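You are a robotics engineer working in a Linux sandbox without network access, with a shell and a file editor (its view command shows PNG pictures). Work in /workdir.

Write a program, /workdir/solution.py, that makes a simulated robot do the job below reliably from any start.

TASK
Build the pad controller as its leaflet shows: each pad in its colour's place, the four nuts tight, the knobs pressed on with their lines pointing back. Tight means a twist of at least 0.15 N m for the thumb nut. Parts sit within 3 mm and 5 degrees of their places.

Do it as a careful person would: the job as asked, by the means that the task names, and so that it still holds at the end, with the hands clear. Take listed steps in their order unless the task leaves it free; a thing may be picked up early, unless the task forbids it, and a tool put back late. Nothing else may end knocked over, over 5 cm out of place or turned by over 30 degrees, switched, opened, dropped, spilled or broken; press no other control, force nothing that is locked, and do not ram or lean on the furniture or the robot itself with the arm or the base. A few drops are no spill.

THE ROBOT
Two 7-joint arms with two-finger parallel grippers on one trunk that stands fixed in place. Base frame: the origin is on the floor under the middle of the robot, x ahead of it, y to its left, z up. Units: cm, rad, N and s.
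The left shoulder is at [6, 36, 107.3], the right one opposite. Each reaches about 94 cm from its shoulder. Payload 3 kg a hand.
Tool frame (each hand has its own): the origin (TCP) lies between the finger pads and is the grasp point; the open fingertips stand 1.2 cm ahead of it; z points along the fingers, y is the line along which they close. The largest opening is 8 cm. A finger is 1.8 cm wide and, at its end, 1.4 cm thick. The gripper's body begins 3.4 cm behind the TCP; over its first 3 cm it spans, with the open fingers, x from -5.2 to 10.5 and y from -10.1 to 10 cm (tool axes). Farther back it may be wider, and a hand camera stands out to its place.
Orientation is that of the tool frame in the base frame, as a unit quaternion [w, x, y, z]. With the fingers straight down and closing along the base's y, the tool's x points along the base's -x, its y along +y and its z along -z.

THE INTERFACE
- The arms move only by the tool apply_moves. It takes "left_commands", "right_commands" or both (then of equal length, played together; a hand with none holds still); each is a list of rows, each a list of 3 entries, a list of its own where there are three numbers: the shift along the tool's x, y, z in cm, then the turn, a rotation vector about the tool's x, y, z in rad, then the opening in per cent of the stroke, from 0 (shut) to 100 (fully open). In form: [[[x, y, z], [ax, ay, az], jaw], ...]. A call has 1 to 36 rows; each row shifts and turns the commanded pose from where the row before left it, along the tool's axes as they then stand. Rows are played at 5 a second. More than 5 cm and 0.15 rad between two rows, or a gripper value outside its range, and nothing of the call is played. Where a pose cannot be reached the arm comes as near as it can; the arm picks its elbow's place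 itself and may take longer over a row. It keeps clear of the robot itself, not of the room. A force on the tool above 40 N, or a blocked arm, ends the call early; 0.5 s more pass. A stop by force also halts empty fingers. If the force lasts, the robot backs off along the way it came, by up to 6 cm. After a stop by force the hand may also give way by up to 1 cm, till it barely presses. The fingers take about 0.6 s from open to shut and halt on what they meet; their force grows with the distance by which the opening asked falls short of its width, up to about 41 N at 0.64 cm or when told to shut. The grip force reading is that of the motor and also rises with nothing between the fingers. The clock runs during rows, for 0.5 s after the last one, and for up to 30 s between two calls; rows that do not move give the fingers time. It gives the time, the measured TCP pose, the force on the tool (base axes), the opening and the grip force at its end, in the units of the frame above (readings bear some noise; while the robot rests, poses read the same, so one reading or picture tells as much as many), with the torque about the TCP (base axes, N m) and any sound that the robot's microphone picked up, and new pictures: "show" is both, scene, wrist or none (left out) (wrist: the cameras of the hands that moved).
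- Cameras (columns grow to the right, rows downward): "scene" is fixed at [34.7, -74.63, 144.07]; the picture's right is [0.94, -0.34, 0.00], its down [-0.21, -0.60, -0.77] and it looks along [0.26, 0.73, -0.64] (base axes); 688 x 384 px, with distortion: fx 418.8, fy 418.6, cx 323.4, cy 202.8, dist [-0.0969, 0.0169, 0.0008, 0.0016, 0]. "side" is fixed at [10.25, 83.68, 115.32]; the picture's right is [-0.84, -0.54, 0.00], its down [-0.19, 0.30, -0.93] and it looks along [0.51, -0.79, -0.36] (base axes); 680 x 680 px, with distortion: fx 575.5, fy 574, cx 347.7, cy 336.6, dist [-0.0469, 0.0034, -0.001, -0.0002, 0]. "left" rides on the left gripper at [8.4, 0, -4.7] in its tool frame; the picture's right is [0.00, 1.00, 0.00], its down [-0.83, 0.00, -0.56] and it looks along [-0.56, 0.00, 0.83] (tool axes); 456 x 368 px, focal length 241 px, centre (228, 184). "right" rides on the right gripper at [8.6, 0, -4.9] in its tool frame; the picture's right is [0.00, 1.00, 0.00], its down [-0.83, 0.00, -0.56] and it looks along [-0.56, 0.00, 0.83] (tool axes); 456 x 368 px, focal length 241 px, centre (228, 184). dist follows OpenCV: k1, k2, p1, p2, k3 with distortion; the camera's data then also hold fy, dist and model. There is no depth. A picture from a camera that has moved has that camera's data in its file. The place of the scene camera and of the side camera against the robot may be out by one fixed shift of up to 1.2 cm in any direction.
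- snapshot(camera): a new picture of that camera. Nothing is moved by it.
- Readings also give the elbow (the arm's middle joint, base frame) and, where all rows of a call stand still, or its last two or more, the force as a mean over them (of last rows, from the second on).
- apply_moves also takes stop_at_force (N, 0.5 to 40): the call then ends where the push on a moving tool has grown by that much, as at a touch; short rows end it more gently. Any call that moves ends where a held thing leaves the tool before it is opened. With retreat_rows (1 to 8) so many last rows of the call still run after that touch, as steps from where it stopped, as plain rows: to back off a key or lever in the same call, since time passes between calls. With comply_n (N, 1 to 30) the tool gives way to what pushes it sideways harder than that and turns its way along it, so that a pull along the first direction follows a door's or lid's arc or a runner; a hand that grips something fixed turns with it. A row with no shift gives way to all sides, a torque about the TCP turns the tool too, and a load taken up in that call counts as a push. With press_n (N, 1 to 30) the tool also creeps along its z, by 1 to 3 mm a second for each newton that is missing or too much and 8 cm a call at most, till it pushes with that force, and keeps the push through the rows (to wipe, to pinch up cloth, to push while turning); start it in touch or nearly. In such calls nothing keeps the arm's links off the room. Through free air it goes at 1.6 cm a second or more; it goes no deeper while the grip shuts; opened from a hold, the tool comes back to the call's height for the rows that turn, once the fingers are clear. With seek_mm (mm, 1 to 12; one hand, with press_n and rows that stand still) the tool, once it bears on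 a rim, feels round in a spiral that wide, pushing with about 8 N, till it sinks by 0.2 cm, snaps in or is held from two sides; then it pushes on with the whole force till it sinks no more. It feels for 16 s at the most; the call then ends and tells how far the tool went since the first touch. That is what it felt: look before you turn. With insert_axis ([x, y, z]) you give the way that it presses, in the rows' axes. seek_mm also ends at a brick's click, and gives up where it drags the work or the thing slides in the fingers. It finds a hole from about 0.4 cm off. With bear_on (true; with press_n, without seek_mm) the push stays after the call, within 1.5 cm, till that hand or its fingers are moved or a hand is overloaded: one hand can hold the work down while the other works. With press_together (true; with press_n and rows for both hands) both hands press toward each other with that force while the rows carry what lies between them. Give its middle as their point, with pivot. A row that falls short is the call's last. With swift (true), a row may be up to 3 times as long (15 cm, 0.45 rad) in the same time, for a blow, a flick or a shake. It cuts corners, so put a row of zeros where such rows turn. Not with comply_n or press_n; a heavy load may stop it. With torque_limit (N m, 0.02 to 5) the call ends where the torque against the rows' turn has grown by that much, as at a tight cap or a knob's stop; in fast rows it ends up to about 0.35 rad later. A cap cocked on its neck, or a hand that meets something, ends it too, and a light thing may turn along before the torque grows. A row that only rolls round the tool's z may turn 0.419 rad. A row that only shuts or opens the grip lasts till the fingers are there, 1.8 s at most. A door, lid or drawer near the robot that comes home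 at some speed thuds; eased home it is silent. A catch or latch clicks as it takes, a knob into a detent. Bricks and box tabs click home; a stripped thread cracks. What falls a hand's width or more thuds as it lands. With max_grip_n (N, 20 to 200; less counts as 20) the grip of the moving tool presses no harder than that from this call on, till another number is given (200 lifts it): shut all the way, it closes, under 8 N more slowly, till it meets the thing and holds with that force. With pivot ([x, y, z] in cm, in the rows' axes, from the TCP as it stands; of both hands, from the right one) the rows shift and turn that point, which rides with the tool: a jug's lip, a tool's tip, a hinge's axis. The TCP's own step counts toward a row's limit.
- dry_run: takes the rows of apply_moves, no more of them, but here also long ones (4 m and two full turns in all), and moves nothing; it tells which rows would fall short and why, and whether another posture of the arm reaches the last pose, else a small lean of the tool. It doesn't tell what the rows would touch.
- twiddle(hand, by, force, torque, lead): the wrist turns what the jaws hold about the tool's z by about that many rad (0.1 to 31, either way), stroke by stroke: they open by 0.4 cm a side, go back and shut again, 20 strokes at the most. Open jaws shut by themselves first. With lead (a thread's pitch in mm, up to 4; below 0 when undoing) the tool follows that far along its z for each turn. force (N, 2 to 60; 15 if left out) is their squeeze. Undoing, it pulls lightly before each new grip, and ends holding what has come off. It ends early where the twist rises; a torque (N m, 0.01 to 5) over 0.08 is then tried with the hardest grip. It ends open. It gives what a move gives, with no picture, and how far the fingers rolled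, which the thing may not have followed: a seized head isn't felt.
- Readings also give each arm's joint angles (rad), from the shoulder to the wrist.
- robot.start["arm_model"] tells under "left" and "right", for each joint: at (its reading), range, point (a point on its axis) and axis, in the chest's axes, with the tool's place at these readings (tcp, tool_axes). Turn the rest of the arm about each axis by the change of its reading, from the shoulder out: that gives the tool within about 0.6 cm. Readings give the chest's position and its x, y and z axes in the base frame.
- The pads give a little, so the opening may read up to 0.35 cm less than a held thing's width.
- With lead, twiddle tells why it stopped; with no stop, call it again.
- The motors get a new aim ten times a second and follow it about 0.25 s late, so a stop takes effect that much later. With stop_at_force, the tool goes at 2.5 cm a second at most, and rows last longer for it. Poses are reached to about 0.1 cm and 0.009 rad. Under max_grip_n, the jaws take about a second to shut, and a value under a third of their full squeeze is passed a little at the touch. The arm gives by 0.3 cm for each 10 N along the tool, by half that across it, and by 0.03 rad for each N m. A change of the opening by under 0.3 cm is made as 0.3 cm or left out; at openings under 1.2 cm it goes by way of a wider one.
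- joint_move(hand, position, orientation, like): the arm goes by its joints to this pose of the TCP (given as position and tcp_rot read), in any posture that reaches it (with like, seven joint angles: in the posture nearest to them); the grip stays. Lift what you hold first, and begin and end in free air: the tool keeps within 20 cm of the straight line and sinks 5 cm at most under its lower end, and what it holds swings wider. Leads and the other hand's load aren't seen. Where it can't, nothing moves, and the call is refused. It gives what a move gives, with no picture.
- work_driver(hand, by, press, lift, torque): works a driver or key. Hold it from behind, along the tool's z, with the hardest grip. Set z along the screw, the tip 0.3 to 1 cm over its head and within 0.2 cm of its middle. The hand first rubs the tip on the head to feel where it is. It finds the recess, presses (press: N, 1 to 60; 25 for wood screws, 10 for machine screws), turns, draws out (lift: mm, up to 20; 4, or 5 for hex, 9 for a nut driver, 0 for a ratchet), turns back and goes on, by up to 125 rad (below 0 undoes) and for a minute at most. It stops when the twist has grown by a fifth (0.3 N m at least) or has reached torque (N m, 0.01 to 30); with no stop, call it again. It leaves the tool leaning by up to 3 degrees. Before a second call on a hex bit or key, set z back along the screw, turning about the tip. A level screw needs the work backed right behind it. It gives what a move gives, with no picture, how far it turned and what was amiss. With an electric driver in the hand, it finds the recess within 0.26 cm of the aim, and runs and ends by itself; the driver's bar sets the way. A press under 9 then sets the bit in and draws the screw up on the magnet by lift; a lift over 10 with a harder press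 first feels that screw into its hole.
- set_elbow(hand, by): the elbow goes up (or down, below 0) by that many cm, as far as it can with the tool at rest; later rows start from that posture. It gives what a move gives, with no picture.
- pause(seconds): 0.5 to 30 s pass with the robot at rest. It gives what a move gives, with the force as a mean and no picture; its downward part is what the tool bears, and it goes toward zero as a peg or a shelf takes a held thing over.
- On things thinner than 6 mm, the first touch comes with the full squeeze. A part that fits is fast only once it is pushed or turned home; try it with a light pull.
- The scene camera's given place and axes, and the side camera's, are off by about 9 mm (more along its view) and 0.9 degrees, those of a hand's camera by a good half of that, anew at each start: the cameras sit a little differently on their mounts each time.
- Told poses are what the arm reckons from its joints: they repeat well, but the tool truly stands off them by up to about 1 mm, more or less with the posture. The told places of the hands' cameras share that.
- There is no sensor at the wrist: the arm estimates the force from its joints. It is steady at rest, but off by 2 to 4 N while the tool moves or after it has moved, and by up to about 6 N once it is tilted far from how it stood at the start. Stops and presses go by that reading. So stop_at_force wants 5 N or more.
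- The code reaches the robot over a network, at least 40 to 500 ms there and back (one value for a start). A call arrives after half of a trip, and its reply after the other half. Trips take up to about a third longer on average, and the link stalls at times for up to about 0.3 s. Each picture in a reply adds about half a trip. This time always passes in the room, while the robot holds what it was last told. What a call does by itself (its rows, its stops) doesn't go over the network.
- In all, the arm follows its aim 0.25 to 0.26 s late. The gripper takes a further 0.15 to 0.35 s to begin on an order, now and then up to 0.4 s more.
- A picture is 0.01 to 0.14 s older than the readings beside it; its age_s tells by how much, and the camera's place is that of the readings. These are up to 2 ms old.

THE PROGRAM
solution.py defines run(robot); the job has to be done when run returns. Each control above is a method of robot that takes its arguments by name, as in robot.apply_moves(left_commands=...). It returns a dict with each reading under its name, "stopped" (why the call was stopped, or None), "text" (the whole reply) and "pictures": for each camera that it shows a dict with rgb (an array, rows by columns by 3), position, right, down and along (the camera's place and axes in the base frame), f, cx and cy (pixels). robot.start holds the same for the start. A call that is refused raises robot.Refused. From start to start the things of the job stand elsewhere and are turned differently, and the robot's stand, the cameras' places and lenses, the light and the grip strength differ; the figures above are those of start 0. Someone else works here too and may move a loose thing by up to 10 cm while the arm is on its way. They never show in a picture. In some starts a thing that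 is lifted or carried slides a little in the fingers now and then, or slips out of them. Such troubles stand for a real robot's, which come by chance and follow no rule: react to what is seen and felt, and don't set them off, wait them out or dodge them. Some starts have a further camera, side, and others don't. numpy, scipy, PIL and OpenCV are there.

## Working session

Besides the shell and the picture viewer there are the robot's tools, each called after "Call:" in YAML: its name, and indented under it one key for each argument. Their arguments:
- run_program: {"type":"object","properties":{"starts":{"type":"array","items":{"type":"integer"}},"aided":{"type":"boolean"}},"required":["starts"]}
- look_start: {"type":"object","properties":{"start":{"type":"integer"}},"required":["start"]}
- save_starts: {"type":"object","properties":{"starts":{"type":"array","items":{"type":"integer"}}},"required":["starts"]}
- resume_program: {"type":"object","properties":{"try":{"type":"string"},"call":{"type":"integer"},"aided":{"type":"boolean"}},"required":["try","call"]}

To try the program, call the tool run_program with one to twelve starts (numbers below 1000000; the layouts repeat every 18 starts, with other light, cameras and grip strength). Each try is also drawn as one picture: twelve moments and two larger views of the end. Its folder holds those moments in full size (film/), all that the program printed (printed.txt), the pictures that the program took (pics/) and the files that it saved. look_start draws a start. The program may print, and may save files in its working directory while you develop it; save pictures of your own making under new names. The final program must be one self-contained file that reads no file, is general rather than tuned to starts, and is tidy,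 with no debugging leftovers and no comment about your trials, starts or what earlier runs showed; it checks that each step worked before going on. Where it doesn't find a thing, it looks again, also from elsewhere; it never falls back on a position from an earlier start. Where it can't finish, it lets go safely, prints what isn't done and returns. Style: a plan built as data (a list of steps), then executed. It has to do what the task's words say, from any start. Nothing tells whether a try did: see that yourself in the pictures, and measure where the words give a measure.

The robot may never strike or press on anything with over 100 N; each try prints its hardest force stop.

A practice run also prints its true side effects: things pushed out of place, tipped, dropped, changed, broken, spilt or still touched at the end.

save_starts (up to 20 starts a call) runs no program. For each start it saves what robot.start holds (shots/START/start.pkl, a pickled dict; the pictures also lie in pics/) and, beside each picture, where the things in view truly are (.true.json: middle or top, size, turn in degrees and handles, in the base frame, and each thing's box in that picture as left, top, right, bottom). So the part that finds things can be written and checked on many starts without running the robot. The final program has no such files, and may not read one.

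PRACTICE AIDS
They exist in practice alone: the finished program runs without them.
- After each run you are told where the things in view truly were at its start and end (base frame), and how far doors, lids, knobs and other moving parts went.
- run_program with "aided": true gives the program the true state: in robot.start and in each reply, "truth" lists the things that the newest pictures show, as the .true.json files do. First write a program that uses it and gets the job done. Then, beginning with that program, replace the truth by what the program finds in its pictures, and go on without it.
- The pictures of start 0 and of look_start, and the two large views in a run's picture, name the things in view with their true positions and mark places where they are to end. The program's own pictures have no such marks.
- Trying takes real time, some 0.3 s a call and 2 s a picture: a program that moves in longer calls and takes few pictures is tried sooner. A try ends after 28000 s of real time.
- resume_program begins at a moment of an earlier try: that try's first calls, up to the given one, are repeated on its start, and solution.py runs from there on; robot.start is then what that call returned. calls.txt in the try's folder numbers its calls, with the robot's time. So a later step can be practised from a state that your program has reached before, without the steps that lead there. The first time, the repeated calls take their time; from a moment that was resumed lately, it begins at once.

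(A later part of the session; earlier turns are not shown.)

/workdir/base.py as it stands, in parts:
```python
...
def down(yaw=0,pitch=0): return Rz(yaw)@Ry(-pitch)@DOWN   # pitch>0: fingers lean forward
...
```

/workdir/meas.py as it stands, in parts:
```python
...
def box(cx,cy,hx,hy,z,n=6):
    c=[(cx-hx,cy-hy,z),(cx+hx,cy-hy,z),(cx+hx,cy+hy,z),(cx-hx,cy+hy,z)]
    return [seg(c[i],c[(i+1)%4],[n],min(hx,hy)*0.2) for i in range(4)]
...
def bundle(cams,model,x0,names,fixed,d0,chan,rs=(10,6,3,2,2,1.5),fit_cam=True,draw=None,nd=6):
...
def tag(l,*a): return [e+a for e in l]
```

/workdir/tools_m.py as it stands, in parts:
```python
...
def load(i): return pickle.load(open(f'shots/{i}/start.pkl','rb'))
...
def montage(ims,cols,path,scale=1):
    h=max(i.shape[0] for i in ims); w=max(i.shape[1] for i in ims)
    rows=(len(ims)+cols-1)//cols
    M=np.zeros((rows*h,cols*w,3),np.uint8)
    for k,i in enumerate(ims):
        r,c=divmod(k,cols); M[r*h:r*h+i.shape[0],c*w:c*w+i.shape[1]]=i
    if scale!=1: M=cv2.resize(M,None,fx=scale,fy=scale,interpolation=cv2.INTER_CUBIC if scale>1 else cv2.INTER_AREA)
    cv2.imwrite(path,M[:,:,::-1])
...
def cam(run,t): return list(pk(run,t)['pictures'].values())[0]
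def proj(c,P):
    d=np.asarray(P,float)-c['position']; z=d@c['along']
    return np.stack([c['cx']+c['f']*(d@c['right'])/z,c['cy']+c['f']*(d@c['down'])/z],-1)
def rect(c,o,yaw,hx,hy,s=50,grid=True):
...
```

View /workdir/tmp/m1.png

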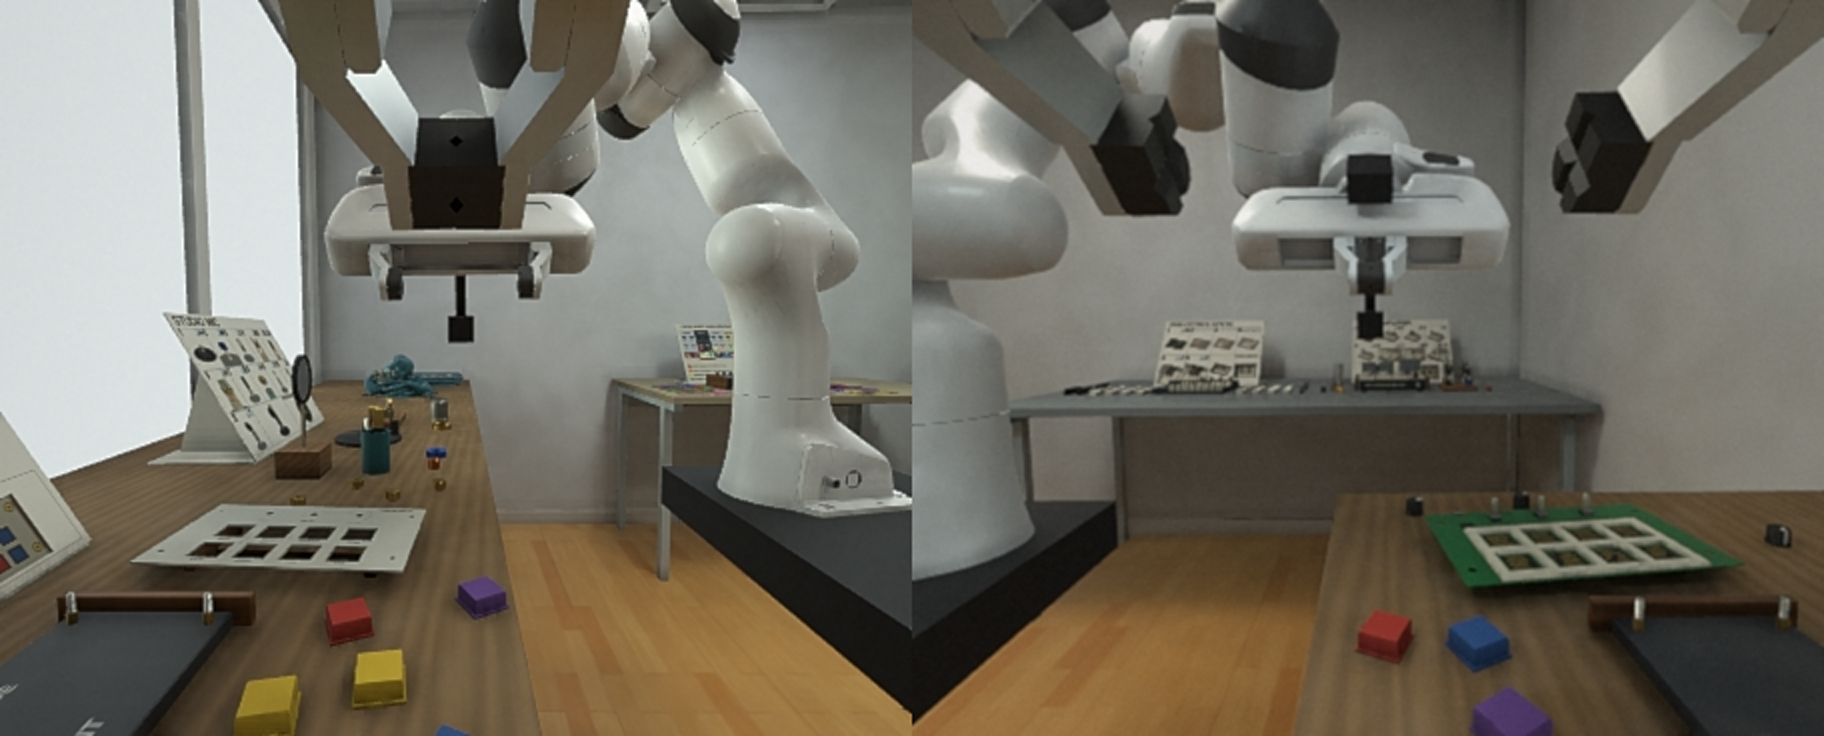

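```bash
cd /workdir && cat > kin.py <<'E'
from tools_m import *
from base import *
from scipy.optimize import least_squares
def fk(m,q):
    R=np.eye(3);t=np.zeros(3)
    for a,p,q0,qi in zip(m['axis'],m['point'],m['at'],q):
        a=np.array(a);Ri=Rot.from_rotvec(a/np.linalg.norm(a)*(qi-q0)).as_matrix();p=np.array(p)
        t=t+R@(p-Ri@p);R=R@Ri
    return R@m['tcp']+t+[0,0,107.29],R@np.array(m['tool_axes']).T
def ik(m,p,R,q0=None):
    lo,hi=np.array(m['range']).T
    def f(q):
        a,b=fk(m,q);return np.r_[a-p,30*Rot.from_matrix(b@R.T).as_rotvec()]
    s=least_squares(f,np.array(m['at']) if q0 is None else q0,bounds=(lo,hi));return s.x,np.linalg.norm(s.fun)
if __name__=='__main__':
    m=load(0)['arm_model']['left']
    for z in (75.5,78,82,90,100):
      for pitch in (0,0.15,0.3,0.5,0.7):
        for x in np.arange(76,102,0.5):
            q,e=ik(m,np.array([x,36,z]),down(0,pitch))
            if e>0.02: break
            ql=q
        print(z,pitch,'reach',x-6.5,ql.round(2))
E
python3 kin.py; python3 -c "
from tools_m import *
ims=[]
for i in range(18):
    s=load(i)
    a=rect(s['pictures']['right'],np.array([70,-12,75.7]),np.radians(-90),50,36,4.5,False)
    b=rect(s['pictures']['left'],np.array([70,-12,75.7]),np.radians(-90),50,36,4.5,False)
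    I=np.where((a.sum(2)==0)[...,None],b,a).copy()
    for y in (36,-36): cv2.circle(I,(int((50-(y+12))*4.5),int((36+70-6)*4.5)),int(79*4.5),(255,0,255))
    cv2.putText(I,str(i),(5,20),0,0.7,(255,255,0),2)
    ims.append(I)
montage(ims,4,'tmp/m1.png')
"
```

```text
75.5 0 reach 73.5 [ 0.01  1.02 -0.01  1.31  0.01  0.81 -0.01]
75.5 0.15 reach 82.5 [-0.06  1.44  0.17  0.57 -0.19  0.99  0.05]
75.5 0.3 reach 84.5 [ 0.04  1.4  -0.09  0.69  0.11  0.75 -0.03]
75.5 0.5 reach 85.0 [ 0.    1.3  -0.01  0.97  0.01  0.37 -0.01]
75.5 0.7 reach 84.0 [-0.    1.25  0.    1.18 -0.01  0.01  0.01]
78 0 reach 74.0 [ 0.01  0.99 -0.01  1.31  0.01  0.85 -0.01]
78 0.15 reach 83.0 [-0.05  1.46  0.18  0.47 -0.2   1.07  0.04]
78 0.3 reach 85.0 [-0.03  1.61  0.16  0.25 -0.18  0.99  0.02]
78 0.5 reach 87.5 [-0.    1.41  0.01  0.68 -0.01  0.55  0.  ]
78 0.7 reach 86.0 [ 0.01  1.26 -0.01  1.08  0.04  0.1  -0.03]
82 0 reach 70.0 [ 0.01  0.78 -0.01  1.57  0.01  0.79 -0.01]
82 0.15 reach 83.0 [-0.09  1.29  0.22  0.69 -0.24  1.03  0.07]
82 0.3 reach 86.0 [ 0.    1.43 -0.    0.47  0.    0.95 -0.  ]
82 0.5 reach 86.5 [-0.06  1.21  0.1   0.96 -0.16  0.48  0.07]
82 0.7 reach 86.0 [ 0.02  1.16 -0.02  1.16  0.06  0.12 -0.04]
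90 0 reach 77.5 [-0.03  0.94  0.06  1.06 -0.05  1.14  0.02]
90 0.15 reach 80.5 [-0.    0.96  0.    1.07 -0.    0.96  0.  ]
90 0.3 reach 81.0 [ 0.14  0.9  -0.2   1.25  0.22  0.71 -0.11]
90 0.5 reach 83.5 [-0.2   0.94  0.26  1.28 -0.38  0.46  0.21]
90 0.7 reach 87.5 [ 0.02  1.05 -0.02  1.15  0.05  0.24 -0.03]
100 0 reach 79.0 [ 0.12  1.02 -0.3   0.69  0.26  1.46 -0.07]
100 0.15 reach 82.5 [ 0.05  1.06 -0.13  0.63  0.12  1.3  -0.03]
100 0.3 reach 85.5 [-0.    1.08  0.01  0.64 -0.01  1.12  0.  ]
100 0.5 reach 89.0 [ 0.    1.13 -0.01  0.64  0.01  0.87 -0.  ]
100 0.7 reach 91.5 [ 0.    1.4  -0.01  0.25  0.02  0.8  -0.  ]
```

View /workdir/tmp/m1.png

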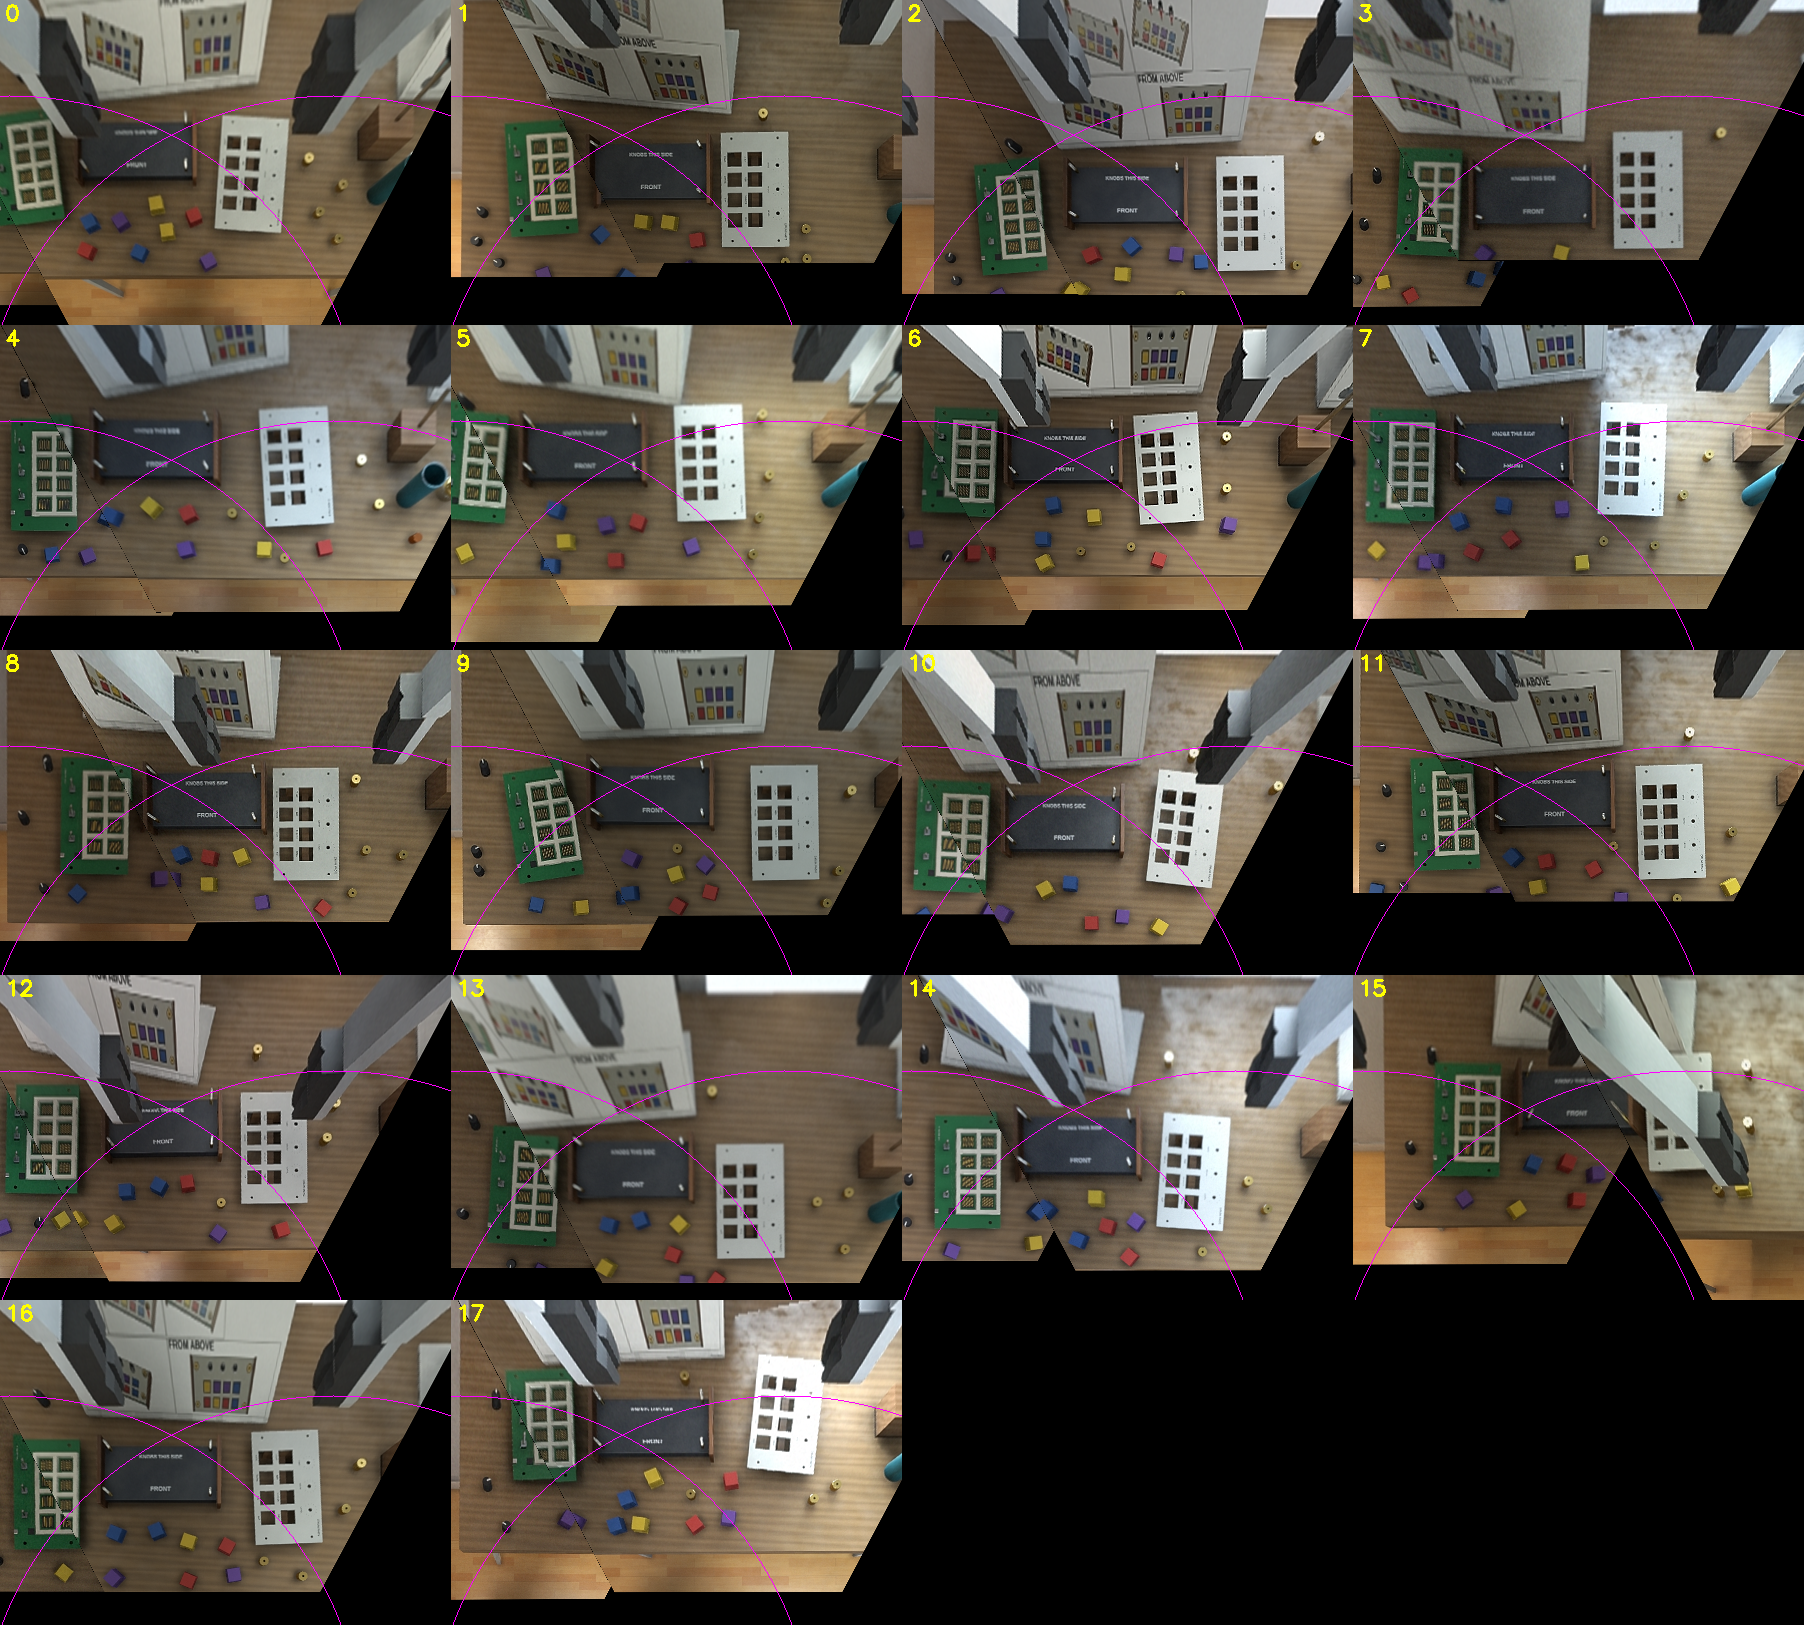

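```bash
cd /workdir && ls runs/005_start0/pics; cat > m3.py <<'E'
from m2 import *
def base(x):
    m=box(0,0,x['hx'],x['hy'],0,20)
    o=tag([m[0],m[2]],1,-1,1)+tag([m[1],m[3]],1,0,1)
    for s in (-1,1):
        b=box(s*x['cx'],0,x['cw'],x['cl'],x['cz'],8)
        o+=tag(b,0,0,0)
    return o
def ch(I):
    L=255*(I/255)**2.2
    G=I+4
    return [I.mean(2)*2,np.log(G[...,2]/G[...,0])*100]
x0=dict(X=73.45,Y=8.15,Z=75.7,yaw=-np.pi/2,hx=12.5,hy=6.1,cx=12.95,cw=0.4,cl=7.5,cz=0.8)
cams=[cam(4,t) for t in 'c0 c3 c1 b5 b1'.split()]+[cam(3,'case1'),cam(3,'case2')]
x,d=bundle(cams,base,x0,None,[],dL,ch,rs=(4,3,2,2),fit_cam=False,draw='tmp/m1.png')
cams=[cam(4,t) for t in 'c4 c5 f1 f2 f3'.split()]
x,d=bundle(cams,base,x,None,[],dR,ch,rs=(4,3,2,2),fit_cam=False)
E
python3 m3.py
```

```text
000_left.json
000_left.png
000_right.json
000_right.png
000_scene.json
000_scene.png
000_side.json
000_side.png
002_left.json
002_left.png
005_left.json
005_left.png
008_left.json
008_left.png
026_left.json
026_left.png
028_left.json
028_left.png
031_left.json
031_left.png
033_left.json
033_left.png
035_left.json
035_left.png
037_left.json
037_left.png
040_left.json
040_left.png
049_left.json
049_left.png
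052_left.json
052_left.png
054_left.json
054_left.png
057_left.json
057_left.png
085_left.json
085_left.png
086_right.json
086_right.png
n 479 med 0.344 {'X': 73.394, 'Y': 7.992, 'Z': 75.408, 'yaw': -1.573, 'hx': 12.704, 'hy': 6.204, 'cx': 13.048, 'cw': 0.404, 'cl': 7.451, 'cz': 1.22} [ 0.0398 -0.0047 -1.4246 -0.0056  0.0027  0.0087]
n 284 med 0.204 {'X': 73.31, 'Y': 8.1, 'Z': 75.504, 'yaw': -1.571, 'hx': 12.664, 'hy': 6.079, 'cx': 13.026, 'cw': 0.428, 'cl': 7.346, 'cz': 1.133} [ 0.0326  0.0611 -0.5216  0.004   0.0049  0.0065]
```

View /workdir/tmp/m1.png

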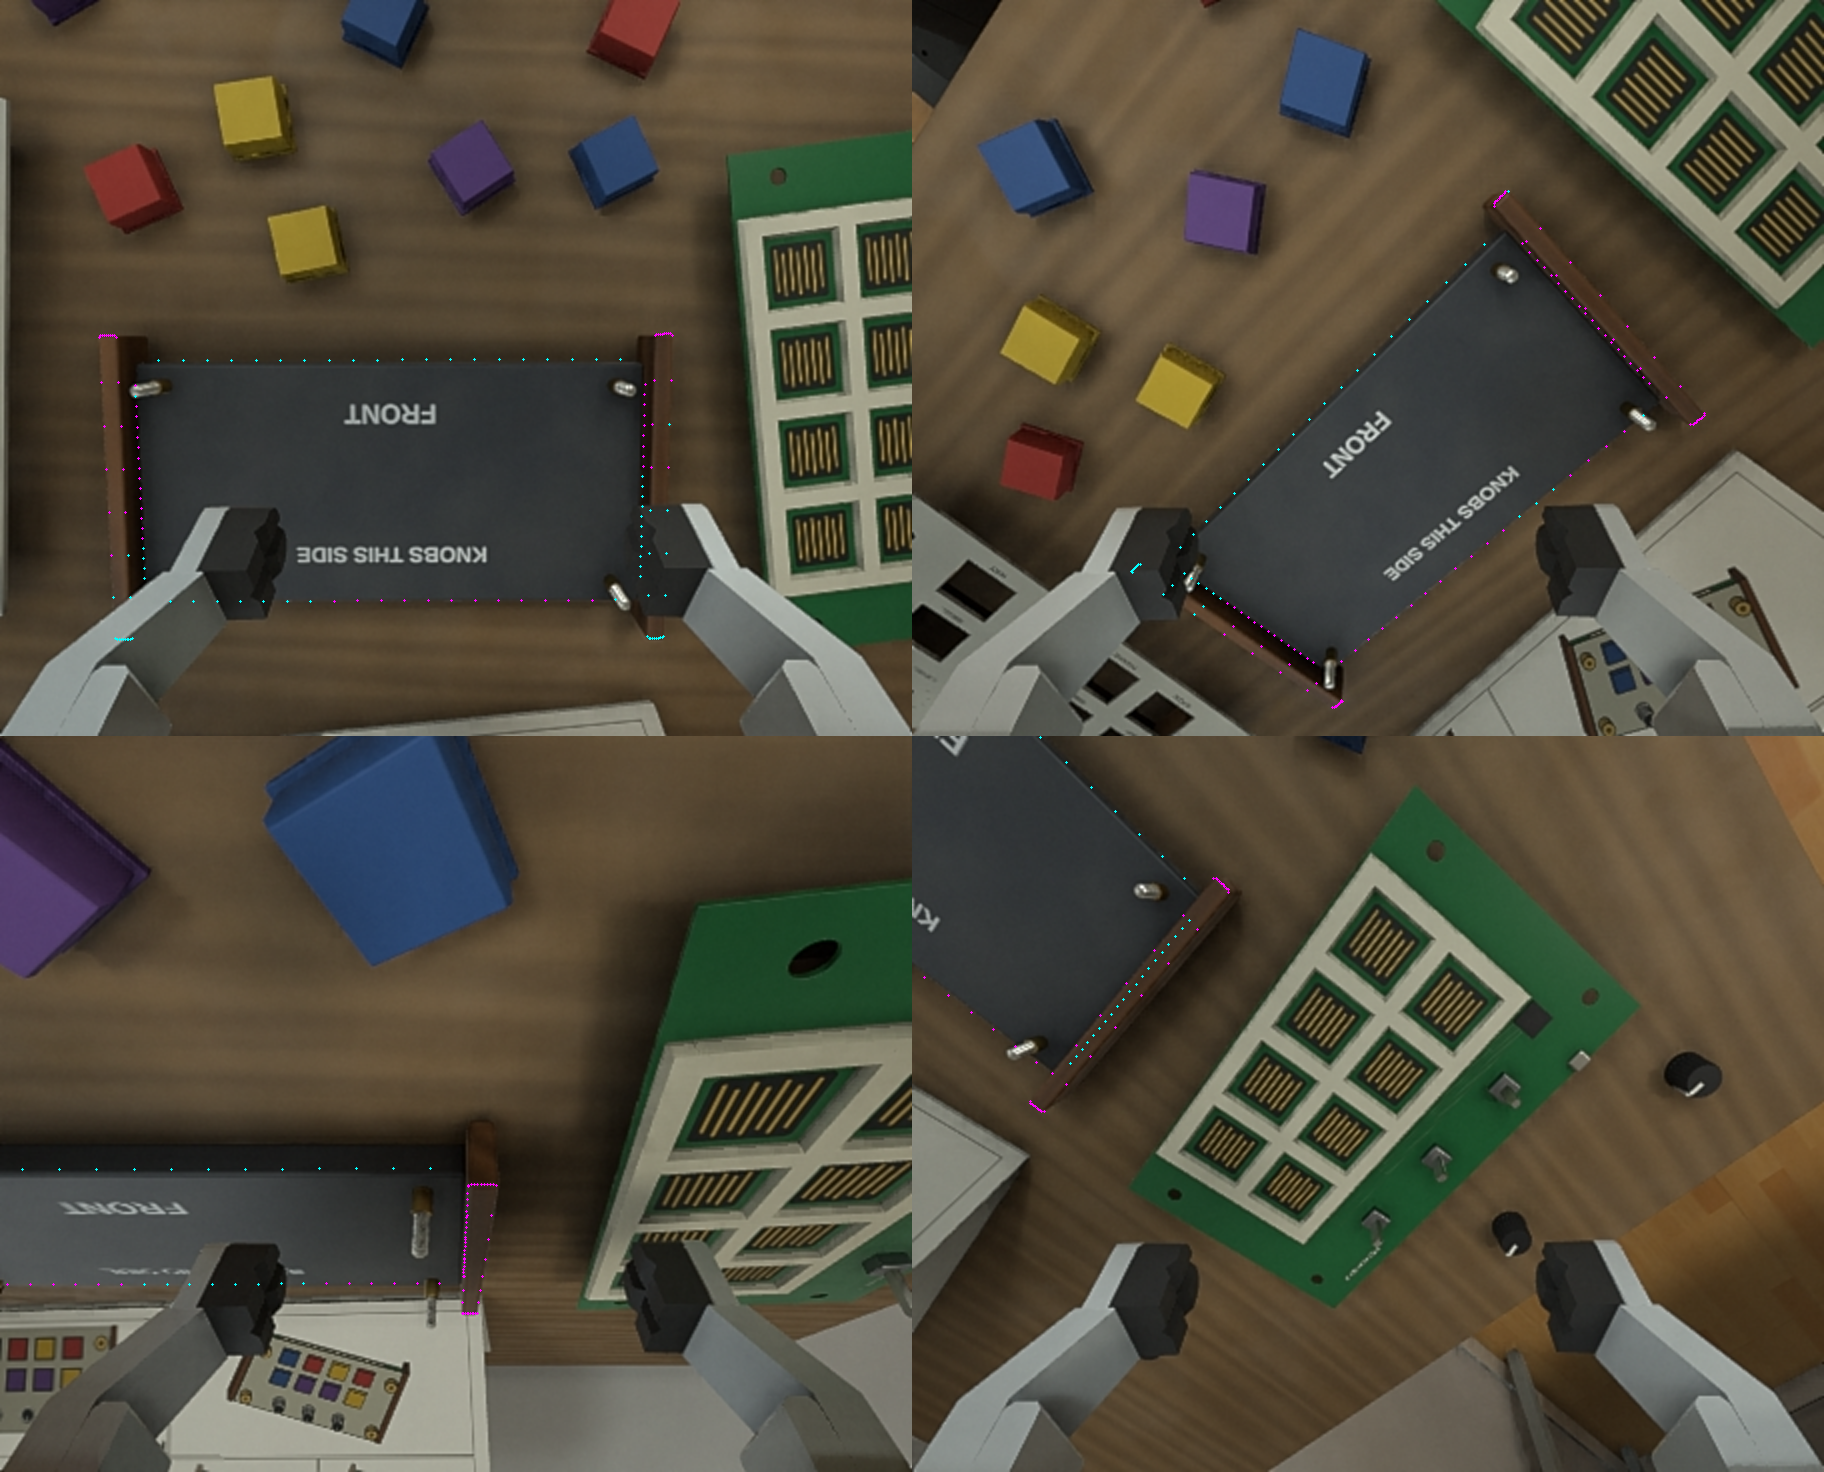

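```bash
mkdir -p /workdir/src && cd /workdir/src && cat > a_head.py <<'E'
"""Builds the pad controller: board, pads, face plate, thumb nuts and knobs.

Lengths are in cm, angles in rad. A pose is a 4 x 4 matrix. The kit's axes are those of someone who sits before the
controller: x to the right, y to the back, z up. Board and plate have their origin in the middle of their top face,
the base in the middle of its floor, small parts in the middle of their foot.
"""
from collections import namedtuple
from dataclasses import dataclass
from itertools import product

import cv2
import numpy as np
from scipy.spatial.transform import Rotation

# ---------------------------------------------------------------- the kit and the robot

SHEET = (12.4, 7.3)  # half sizes of board and plate
POCKETS = [((column - 1.5) * 4.4, -row * 4.4) for row in range(2) for column in range(4)]  # back row first
STUDS = [(-11.1, 5.0), (11.1, 5.0), (-11.1, -5.0), (11.1, -5.0)]
SHAFTS = [(-5.2, 4.9), (0.0, 4.9), (5.2, 4.9)]
FLOOR_HEIGHT = 1.7  # of the base's floor over the table
TRESTLE_HEIGHT = 2.0
BOARD_THICKNESS, PLATE_THICKNESS = 0.16, 0.2
GRID_HEIGHT = 0.3
SPACER_HEIGHT, STUD_HEIGHT = 0.85, 2.2  # over the base's floor
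TIP = 1.2  # of the fingers, ahead of the TCP
LENS_AXES = np.array([[0, -0.8269, -0.5624], [1, 0, 0], [0, -0.5624, 0.8269]])  # right, down, along in tool axes


# ---------------------------------------------------------------- geometry

def turn(vector):
    return cv2.Rodrigues(np.asarray(vector, float))[0]


def turn_vector(matrix):
    return Rotation.from_matrix(matrix).as_rotvec()


def pose_of(place, axes=None):
    pose = np.eye(4)
    pose[:3, 3] = place
    if axes is not None:
        pose[:3, :3] = axes
    return pose


def level_pose(x, y, z, yaw=0.0):
    return pose_of([x, y, z], turn([0, 0, yaw]))


def tool_pose(place, yaw=0.0, lean=0.0, lean_way=None):
    """Fingers down with the camera looking along yaw; the fingertips then lean out towards lean_way."""
    way = yaw if lean_way is None else lean_way
    tilt = turn(lean * np.array([np.sin(way), -np.cos(way), 0]))
    return pose_of(place, tilt @ turn([0, 0, yaw]) @ np.diag([-1.0, 1.0, -1.0]))


def moved(pose, shift):
    return pose_of(shift) @ pose


def nudged(pose, change):
    """The pose shifted and turned along its own axes."""
    return pose @ pose_of(change[:3], turn(change[3:6]))


def inverse(pose):
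    return pose_of(-pose[:3, :3].T @ pose[:3, 3], pose[:3, :3].T)


def carry(pose, points):
    return np.asarray(points, float) @ pose[:3, :3].T + pose[:3, 3]


def yaw_of(pose):
    return np.arctan2(-pose[0, 1], pose[1, 1])


def tilt_of(pose):
    return np.arccos(min(1.0, abs(pose[2, 2])))


def wrap(angle, period=2 * np.pi):
    return (angle + period / 2) % period - period / 2


def unit(vectors):
    return vectors / np.maximum(np.linalg.norm(vectors, axis=-1, keepdims=True), 1e-9)


def apart(a, b):
    """The level distance of two places."""
    return float(np.hypot(a[0] - b[0], a[1] - b[1]))


def corners(*spans):
    return np.array(list(product(*spans)), float)


E
cat > b_picture.py <<'E'
# ---------------------------------------------------------------- pictures and edges

@dataclass
class Lens:
    """What is learnt of a hand's camera: how it sits off its told place, and its white balance."""
    error: np.ndarray
    gains: np.ndarray


class Picture:
    def __init__(self, data, lens, tool, opening):
        self.lens, self.tool, self.opening = lens, tool, opening
        self.focal, self.middle = data["f"], np.array([data["cx"], data["cy"]])
        self.told = pose_of(data["position"], lens_axes(data))
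        self.raw = (data["rgb"].astype(np.float32) / 255) ** 2.2
        self.size = np.array(self.raw.shape[1::-1])

    @property
    def light(self):
        return self.raw * self.lens.gains.astype(np.float32)

    @property
    def eye(self):
        return nudged(self.told, self.lens.error)

    def project(self, points, eye=None):
        seen = carry(inverse(self.eye if eye is None else eye), points)
        return self.middle + self.focal * seen[..., :2] / np.maximum(seen[..., 2:], 0.1)

    def on_level(self, pixels, z):
        rays = np.insert((np.asarray(pixels, float) - self.middle) / self.focal, 2, 1.0, axis=-1) @ self.eye[:3, :3].T
        return self.eye[:3, 3] + rays * (z - self.eye[2, 3]) / np.minimum(rays[..., 2:], -1e-3)

    def free(self, held=None):
        """1 where neither the gripper nor the thing that it holds (given by its corners) hides the view."""
        mask = np.ones(self.raw.shape[:2], np.uint8)
        solids = [] if held is None else [held]
        for side in (-1, 1):
            inner = self.opening / 2 - 0.15
            tip = corners((-1.1, 1.1), (side * inner, side * (inner + 1.75)), (-0.9, TIP + 0.15))
            root = corners((-1.4, 1.4), (side * inner, side * (inner + 3.1)), (-3.6,))
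            solids.append(carry(self.tool, np.vstack([tip, root])))
        for solid in solids:
            cv2.fillConvexPoly(mask, cv2.convexHull(self.project(solid).astype(np.int32)), 0)
        return cv2.erode(mask, np.ones((7, 7), np.uint8), borderValue=0)


def lens_axes(data):
    return Rotation.from_matrix(np.stack([data["right"], data["down"], data["along"]], axis=1)).as_matrix()


def sample(image, pixels):
    """The image at the given pixels (rows x columns x 2); 0 outside it."""
    pixels = np.clip(pixels - 0.5, -9, 9999).astype(np.float32)
    return cv2.remap(image, pixels[..., 0], pixels[..., 1], cv2.INTER_LINEAR)


# An edge sample is a row: its point, its direction, the radius of a rod whose flank it is (else 0), the normal of a
# wall that must face away from the camera (else 0), and the mix of red, green and blue that is higher on its left.
BRIGHT = np.array([1, 1, 1]) / 3
GREEN = np.array([-1.0, 1.0, 0.0])
BLUE = np.array([0.0, 0.0, 1.0])


def samples(points, along, mix, radius=0.0, wall=0.0):
    rows = np.zeros((len(points), 13))
    rows[:, :3], rows[:, 3:6], rows[:, 6], rows[:, 7:10], rows[:, 10:] = points, along, radius, wall, mix
    return rows


def line(start, end, count, mix, wall=0, radius=0.0):
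    """A straight edge; wall is 1 where a wall falls away on its right and -1 where one does on its left."""
    start, end = np.array(start, float), np.array(end, float)
    along = unit(end - start)
    points = start + np.linspace(0.1, 0.9, count)[:, None] * (end - start)
    return samples(points, along, mix, radius, wall * np.cross(along, [0, 0, 1]))


def square(middle, half, z, count, mix, wall=0):
    ends = [(middle[0] + a * half[0], middle[1] + b * half[1], z) for a, b in ((-1, -1), (1, -1), (1, 1), (-1, 1))]
    return np.vstack([line(ends[k], ends[(k + 1) % 4], count, mix, wall) for k in range(4)])


def circle(middle, radius, z, count, mix, wall=0):
    angles = np.linspace(0, 2 * np.pi, count, endpoint=False)
    out = np.stack([np.cos(angles), np.sin(angles), np.zeros(count)], axis=1)
    return samples([*middle, z] + radius * out, np.cross([0, 0, 1], out), mix, 0.0, wall * out)


def rod(middle, radius, low, high, count, mix):
    ends = (*middle, low), (*middle, high)
    return np.vstack([line(*ends, count, mix, radius=radius), line(*ends[::-1], count, mix, radius=radius)])


def edge_pixels(shape, pose, picture, eye):
    points, along = carry(pose, shape[:, :3]), shape[:, 3:6] @ pose[:3, :3].T
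    points = points + shape[:, 6:7] * unit(np.cross(along, eye[:3, 3] - points))
    return picture.project(points, eye), points, along


Found = namedtuple("Found", "pixels normals seen good")


def search_edges(shape, pose, picture, light, free, span):
    """Looks across each edge sample, span pixels either way, for the nearest strong step."""
    eye = picture.eye
    pixels, points, along = edge_pixels(shape, pose, picture, eye)
    tangents = unit(picture.project(points + 0.01 * along) - pixels)
    normals = np.stack([tangents[:, 1], -tangents[:, 0]], axis=1)
    steps = np.arange(-span - 1, span + 1.01, 0.25)
    spots = pixels[:, None] + steps[:, None] * normals[:, None]
    profile = sum(sample(light, spots + side * tangents[:, None]) for side in (-0.8, 0, 0.8))
    level = profile.mean(axis=(1, 2)) + 0.01
    profile = np.einsum("nsc,nc->ns", profile, shape[:, 10:])
    rise, steps = profile[:, 4:] - profile[:, :-4], steps[2:-2]
    rise, steps = (rise[:, :-2] + rise[:, 1:-1] + rise[:, 2:]) / 3, steps[1:-1]
    peaks = (rise[:, 1:-1] >= rise[:, :-2]) & (rise[:, 1:-1] > rise[:, 2:])
    best = 1 + np.argmax(peaks * rise[:, 1:-1] * np.exp(-0.4 * (steps[1:-1] / span) ** 2), axis=1)
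    rows = np.arange(len(shape))
    before, top, after = (rise[rows, best + k] for k in (-1, 0, 1))
    offset = steps[best] + 0.125 * (before - after) / np.minimum(before - 2 * top + after, -1e-9)
    facing = np.einsum("nc,nc->n", shape[:, 7:10] @ pose[:3, :3].T, eye[:3, 3] - points)
    seen = (sample(free, pixels[:, None])[:, 0] > 0) & (facing <= 0)
    good = seen & peaks[rows, best - 1] & (top > 0.06 * level)
    return Found(pixels + np.clip(offset, -span, span)[:, None] * normals, normals, seen, good)


Fit = namedtuple("Fit", "pose share count")  # share: of the edge samples in view, those that lie on an edge
LEVEL, UPRIGHT, ANY = (0, 1, 5), (0, 1, 2, 5), (0, 1, 2, 3, 4, 5)


def fit(shape, pose, pictures, freedoms=LEVEL, spans=(6, 3, 2, 1.5), held=None, calibrate=False):
    """Moves the pose till the shape lies on the pictures' edges; with calibrate, the camera on its mount too."""
    lens, count = pictures[0].lens, len(freedoms)
    images = [(cv2.GaussianBlur(picture.light, (0, 0), 0.5), picture.free(held)) for picture in pictures]
    stiffness = np.array([0.2, 0.2, 0.2, 1, 1, 1])[list(freedoms)]
    if calibrate:
        stiffness = np.r_[stiffness, 1, 1, 1, 30, 30, 30]

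    def state(values):
        change = np.zeros(6)
        change[list(freedoms)] = values[:count]
        return nudged(pose, change), lens.error + (values[count:] if calibrate else 0)

    def misses(values):
        place, error = state(values)
        return np.concatenate([
            ((edge_pixels(shape, place, picture, nudged(picture.told, error))[0] - found.pixels)
             * found.normals).sum(axis=1)[found.good] for picture, found in zip(pictures, finds)])

    for span in spans:
        finds = [search_edges(shape, pose, picture, *image, span) for picture, image in zip(pictures, images)]
        values = np.zeros(len(stiffness))
        miss = misses(values)
        if len(miss) < 8:
            return Fit(pose, 0.0, 0)
        slopes = np.stack([(misses(1e-4 * row) - miss) / 1e-4 for row in np.eye(len(values))], axis=1)
        for scale in np.geomspace(span, max(0.3, span / 6), 8):
            weighed = slopes / (1 + ((miss + slopes @ values) / scale) ** 2)[:, None]
            values = -np.linalg.solve(weighed.T @ slopes + np.diag(stiffness ** 2), weighed.T @ miss)
        hits = int((abs(misses(values)) < 0.9).sum())
        pose, lens.error = state(values)
    return Fit(pose, hits / sum(found.seen.sum() for found in finds), hits)


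def board_shape():
    edges = [square((0, 0), SHEET, 0, 16, GREEN, 1), square((0, -2.2), (9.22, 4.82), GRID_HEIGHT, 12, BRIGHT, 1)]
    edges += [square(pocket, (1.78, 1.78), GRID_HEIGHT, 6, -BRIGHT, -1) for pocket in POCKETS]
    return np.vstack(edges + [circle(stud, 0.4, 0, 12, -GREEN, -1) for stud in STUDS])


def plate_shape():
    edges = [square((0, 0), SHEET, 0, 16, BRIGHT, 1)]
    edges += [square(pocket, (1.575, 1.575), 0, 6, -BLUE, -1) for pocket in POCKETS]
    edges += [circle(shaft, 0.4, 0, 12, -BRIGHT, -1) for shaft in SHAFTS]
    return np.vstack(edges + [circle(stud, 0.275, 0, 8, -BRIGHT, -1) for stud in STUDS])


E
cd /workdir && cat > dev.py <<'E'
import glob,pickle,json,sys,os
for _f in sorted(glob.glob('/workdir/src/[a-y]_*.py')): exec(compile(open(_f).read(),_f,'exec'))
from tools_m import montage,pk
np.set_printoptions(suppress=True,precision=3,linewidth=200)
def mkpic(d,lens,opening=8,mount=(8.55,0,-4.8)):
    C=lens_axes(d);R=C@LENS_AXES.T
    return Picture(d,lens,pose_of(d['position']-R@np.array(mount),R),opening)
def srgb(p,g=1): return (np.clip(p.light*g,0,1)**(1/2.2)*255).astype(np.uint8)
def overlay(p,items,k=2,g=1,held=None):
    I=cv2.resize(srgb(p,g),None,fx=k,fy=k,interpolation=cv2.INTER_CUBIC)
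    fr=p.free(held)
    cs,_=cv2.findContours(cv2.resize(fr,None,fx=k,fy=k,interpolation=cv2.INTER_NEAREST),cv2.RETR_LIST,cv2.CHAIN_APPROX_NONE);cv2.drawContours(I,cs,-1,(0,255,0),1)
    for shape,pose in items:
        f=search_edges(shape,pose,p,cv2.GaussianBlur(p.light,(0,0),.5),fr,1.5);uv=edge_pixels(shape,pose,p,p.eye)[0]
        for u,q,s,gd in zip(uv,f.pixels,f.seen,f.good):
            if s: cv2.circle(I,tuple((u*k-.5).round().astype(int).tolist()),1,(255,0,255) if gd and np.linalg.norm(u-q)<.9 else (0,255,255),-1)
    return I
def crop(p,items,P,r=40,k=5,g=1):
    I=overlay(p,items,k,g);u=(p.project(np.array(P))*k).astype(int);I=cv2.copyMakeBorder(I,r*k,r*k,r*k,r*k,0)
    u=np.clip(u,0,p.size*k)
    return I[u[1]:u[1]+2*r*k,u[0]:u[0]+2*r*k]
def ps(T): return f'[{T[0,3]:.3f} {T[1,3]:.3f} {T[2,3]:.3f} yaw {yaw_of(T):.4f} tilt {T[0,2]:.4f} {T[1,2]:.4f}]'
def dims(make,x0,pose,pics,freedoms=LEVEL,spans=(3,2,2,1.5,1.5)):
    from scipy.optimize import least_squares
    names=list(x0);x=np.array([x0[n] for n in names],float);n=len(names)
    poses=pose if isinstance(pose,list) else [pose]
    for span in spans:
        sh=make(**dict(zip(names,x)))
        F=[[search_edges(sh,T,p,cv2.GaussianBlur(p.light,(0,0),.5),p.free(),span) for p in pics] for T in poses]
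        def st(v):
            out=[]
            for i,T in enumerate(poses):
                c=np.zeros(6);c[list(freedoms)]=v[n+i*len(freedoms):n+(i+1)*len(freedoms)];out.append(nudged(T,c))
            return out
        def res(v):
            s=make(**dict(zip(names,v[:n])))
            return np.concatenate([((edge_pixels(s,T,p,p.eye)[0]-f.pixels)*f.normals).sum(1)[f.good] for T,ff in zip(st(v),F) for p,f in zip(pics,ff)]+[(v[:n]-x)*.3,v[n:]*.3])
        s=least_squares(res,np.r_[x,np.zeros(len(freedoms)*len(poses))],loss='cauchy',f_scale=.3,max_nfev=20)
        x=s.x[:n];poses=st(s.x)
    print(len(s.fun),np.median(abs(s.fun)).round(3),{a:round(float(b),3) for a,b in zip(names,x)})
    for T in poses[:4]: print('   ',ps(T))
    return make(**dict(zip(names,x))),poses
E
cat > m4.py <<'E'
from dev import *
from tools_m import cam
LL=Lens(np.array([0,0,-1.,0,0,0]),np.ones(3));LR=Lens(np.zeros(6),np.ones(3))
P=lambda r,ts,l:[mkpic(cam(r,t),l) for t in ts.split()]
pl=P(4,'b0 b1 b2 b5 b7 b8',LL)+P(3,'board1 board2 board3',LL)
f=fit(board_shape(),level_pose(68.9,32.8,76.16,.122),pl,UPRIGHT,(8,6,4,3,2,1.5,1.5),calibrate=True);print(ps(f.pose),f[1:],LL.error.round(4))
pr=P(4,'f0 f1 f2 f3',LR)+P(3,'plate1 plate2',LR)
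f=fit(plate_shape(),level_pose(67,-17.6,76.2,3.07),pr,UPRIGHT,(8,6,4,3,2,1.5,1.5),calibrate=True);print(ps(f.pose),f[1:],LR.error.round(4))
def base(r,r2,hy,hx):
    return np.vstack([rod(s,r,1.05,2.05,6,BLUE) for s in STUDS]+[line((11,hy,0),(-11,hy,0),20,np.array([-1.,0,1.2]),1)])
bl=P(4,'c0 c3 c1 b5 b1 b2 b3',LL)+P(3,'case1 case2 leaf1 leaf2',LL)
sh,(T,)=dims(base,dict(r=.25,r2=.35,hy=6.1,hx=12.6),level_pose(73.4,8.0,75.65,-1.573),bl)
br=P(4,'c4 c5 f1 f2 f3 f0',LR)
sh,(T2,)=dims(base,dict(r=.25,r2=.35,hy=6.1,hx=12.6),level_pose(73.3,8.1,75.65,-1.573),br)
montage([crop(p,[(sh,T)],carry(T,[*s,1.2]),20,6) for p in bl[:2]+bl[7:9] for s in STUDS]+[crop(p,[(sh,T2)],carry(T2,[*s,1.2]),20,6) for p in br[:2] for s in STUDS],8,'tmp/m1.png')
def pad(h,z,hb,zb): return np.vstack([square((0,0),(h,h),z,8,BRIGHT,0)*np.r_[np.ones(10),0,0,0]+np.r_[np.zeros(10),MIX],square((0,0),(hb,hb),zb,8,MIX,-1)])
MIX=np.array([-1,0,1.3])
pp=P(4,'c0 c3 c1 c2 b0 b1 b5',LL)+P(3,'case1 case2 pad1',LL)
sh,Ts=dims(pad,dict(h=1.4,z=1.5,hb=1.65,zb=.1),[level_pose(57.4,19.2,73.95,np.radians(117)),level_pose(57.6,12.1,73.95,np.radians(33))],pp)
def nut(r,z,rh,rr): return np.vstack([circle((0,0),r,z,24,BRIGHT),circle((0,0),rh,z,8,-BRIGHT)])
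pn=P(4,'f0 f1 f2 f3 n0',LR)+P(3,'nut1 plate1 plate2',LR)
sn,Tn=dims(nut,dict(r=.95,z=1.5,rh=.25,rr=0),[level_pose(59.2,-33.2,73.97,0),level_pose(71.15,-30.7,73.97,0),level_pose(53.1,-37.5,73.97,0)],pn,(0,1))
def knob(r,z,r0,z0): return np.vstack([circle((0,0),r,z,24,np.array([-1.,0,1]),1),circle((0,0),r0,z0,24,np.array([-1.,0,1]),-1)])
pk_=P(4,'b0 b1 b2 b4 b6 b7 b8 k0',LL)+P(3,'knob1 knob2 board2 board3',LL)
sk,Tk=dims(knob,dict(r=.9,z=1.8,r0=1.0,z0=0.),[level_pose(55.3,44.5,73.95,0),level_pose(68.8,46,73.95,0)],pk_,(0,1))
montage([crop(p,[(sh,Ts[0])],Ts[0][:3,3]+[0,0,.7],50,4,2) for p in (pp[0],pp[2],pp[3],pp[8],pp[9])]+[crop(p,[(sn,Tn[0])],Tn[0][:3,3]+[0,0,.7],25,8) for p in pn[:1]+pn[3:7]]+[crop(p,[(sk,Tk[1])],Tk[1][:3,3]+[0,0,.9],33,6,2) for p in pk_[2:4]+pk_[6:9]],5,'tmp/m2.png')
E
time python3 m4.py
```

```text
[68.902 32.830 76.105 yaw 0.1202 tilt 0.0000 0.0000] (np.float64(0.9447031431897556), 1623) [ 0.056  0.025 -1.426 -0.004  0.002  0.01 ]
[66.830 -17.495 76.173 yaw 3.0701 tilt 0.0000 0.0000] (np.float64(1.0), 1007) [ 0.027  0.065 -0.515  0.004  0.005  0.006]
400 0.494 {'r': 0.103, 'r2': 0.35, 'hy': 6.149, 'hx': 12.6}
    [73.269 7.899 75.650 yaw -1.5698 tilt 0.0000 0.0000]
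207 0.202 {'r': 0.237, 'r2': 0.35, 'hy': 5.905, 'hx': 12.6}
    [73.361 8.150 75.650 yaw -1.5680 tilt 0.0000 0.0000]
736 0.428 {'h': 1.398, 'z': 1.517, 'hb': 1.704, 'zb': 0.209}
    [57.381 19.279 73.950 yaw 2.0270 tilt 0.0000 0.0000]
    [57.610 12.166 73.950 yaw 0.5658 tilt 0.0000 0.0000]
571 0.197 {'r': 0.986, 'z': 1.455, 'rh': 0.255, 'rr': -0.0}
    [59.098 -33.166 73.970 yaw -0.0000 tilt 0.0000 0.0000]
    [71.150 -30.637 73.970 yaw -0.0000 tilt 0.0000 0.0000]
    [52.994 -37.393 73.970 yaw -0.0000 tilt 0.0000 0.0000]
429 0.245 {'r': 0.971, 'z': 1.779, 'r0': 1.084, 'z0': 0.04}
    [55.431 44.542 73.950 yaw -0.0000 tilt 0.0000 0.0000]
    [68.917 45.953 73.950 yaw -0.0000 tilt 0.0000 0.0000]
real	0m4.965s
user	0m4.429s
sys	0m0.781s
```

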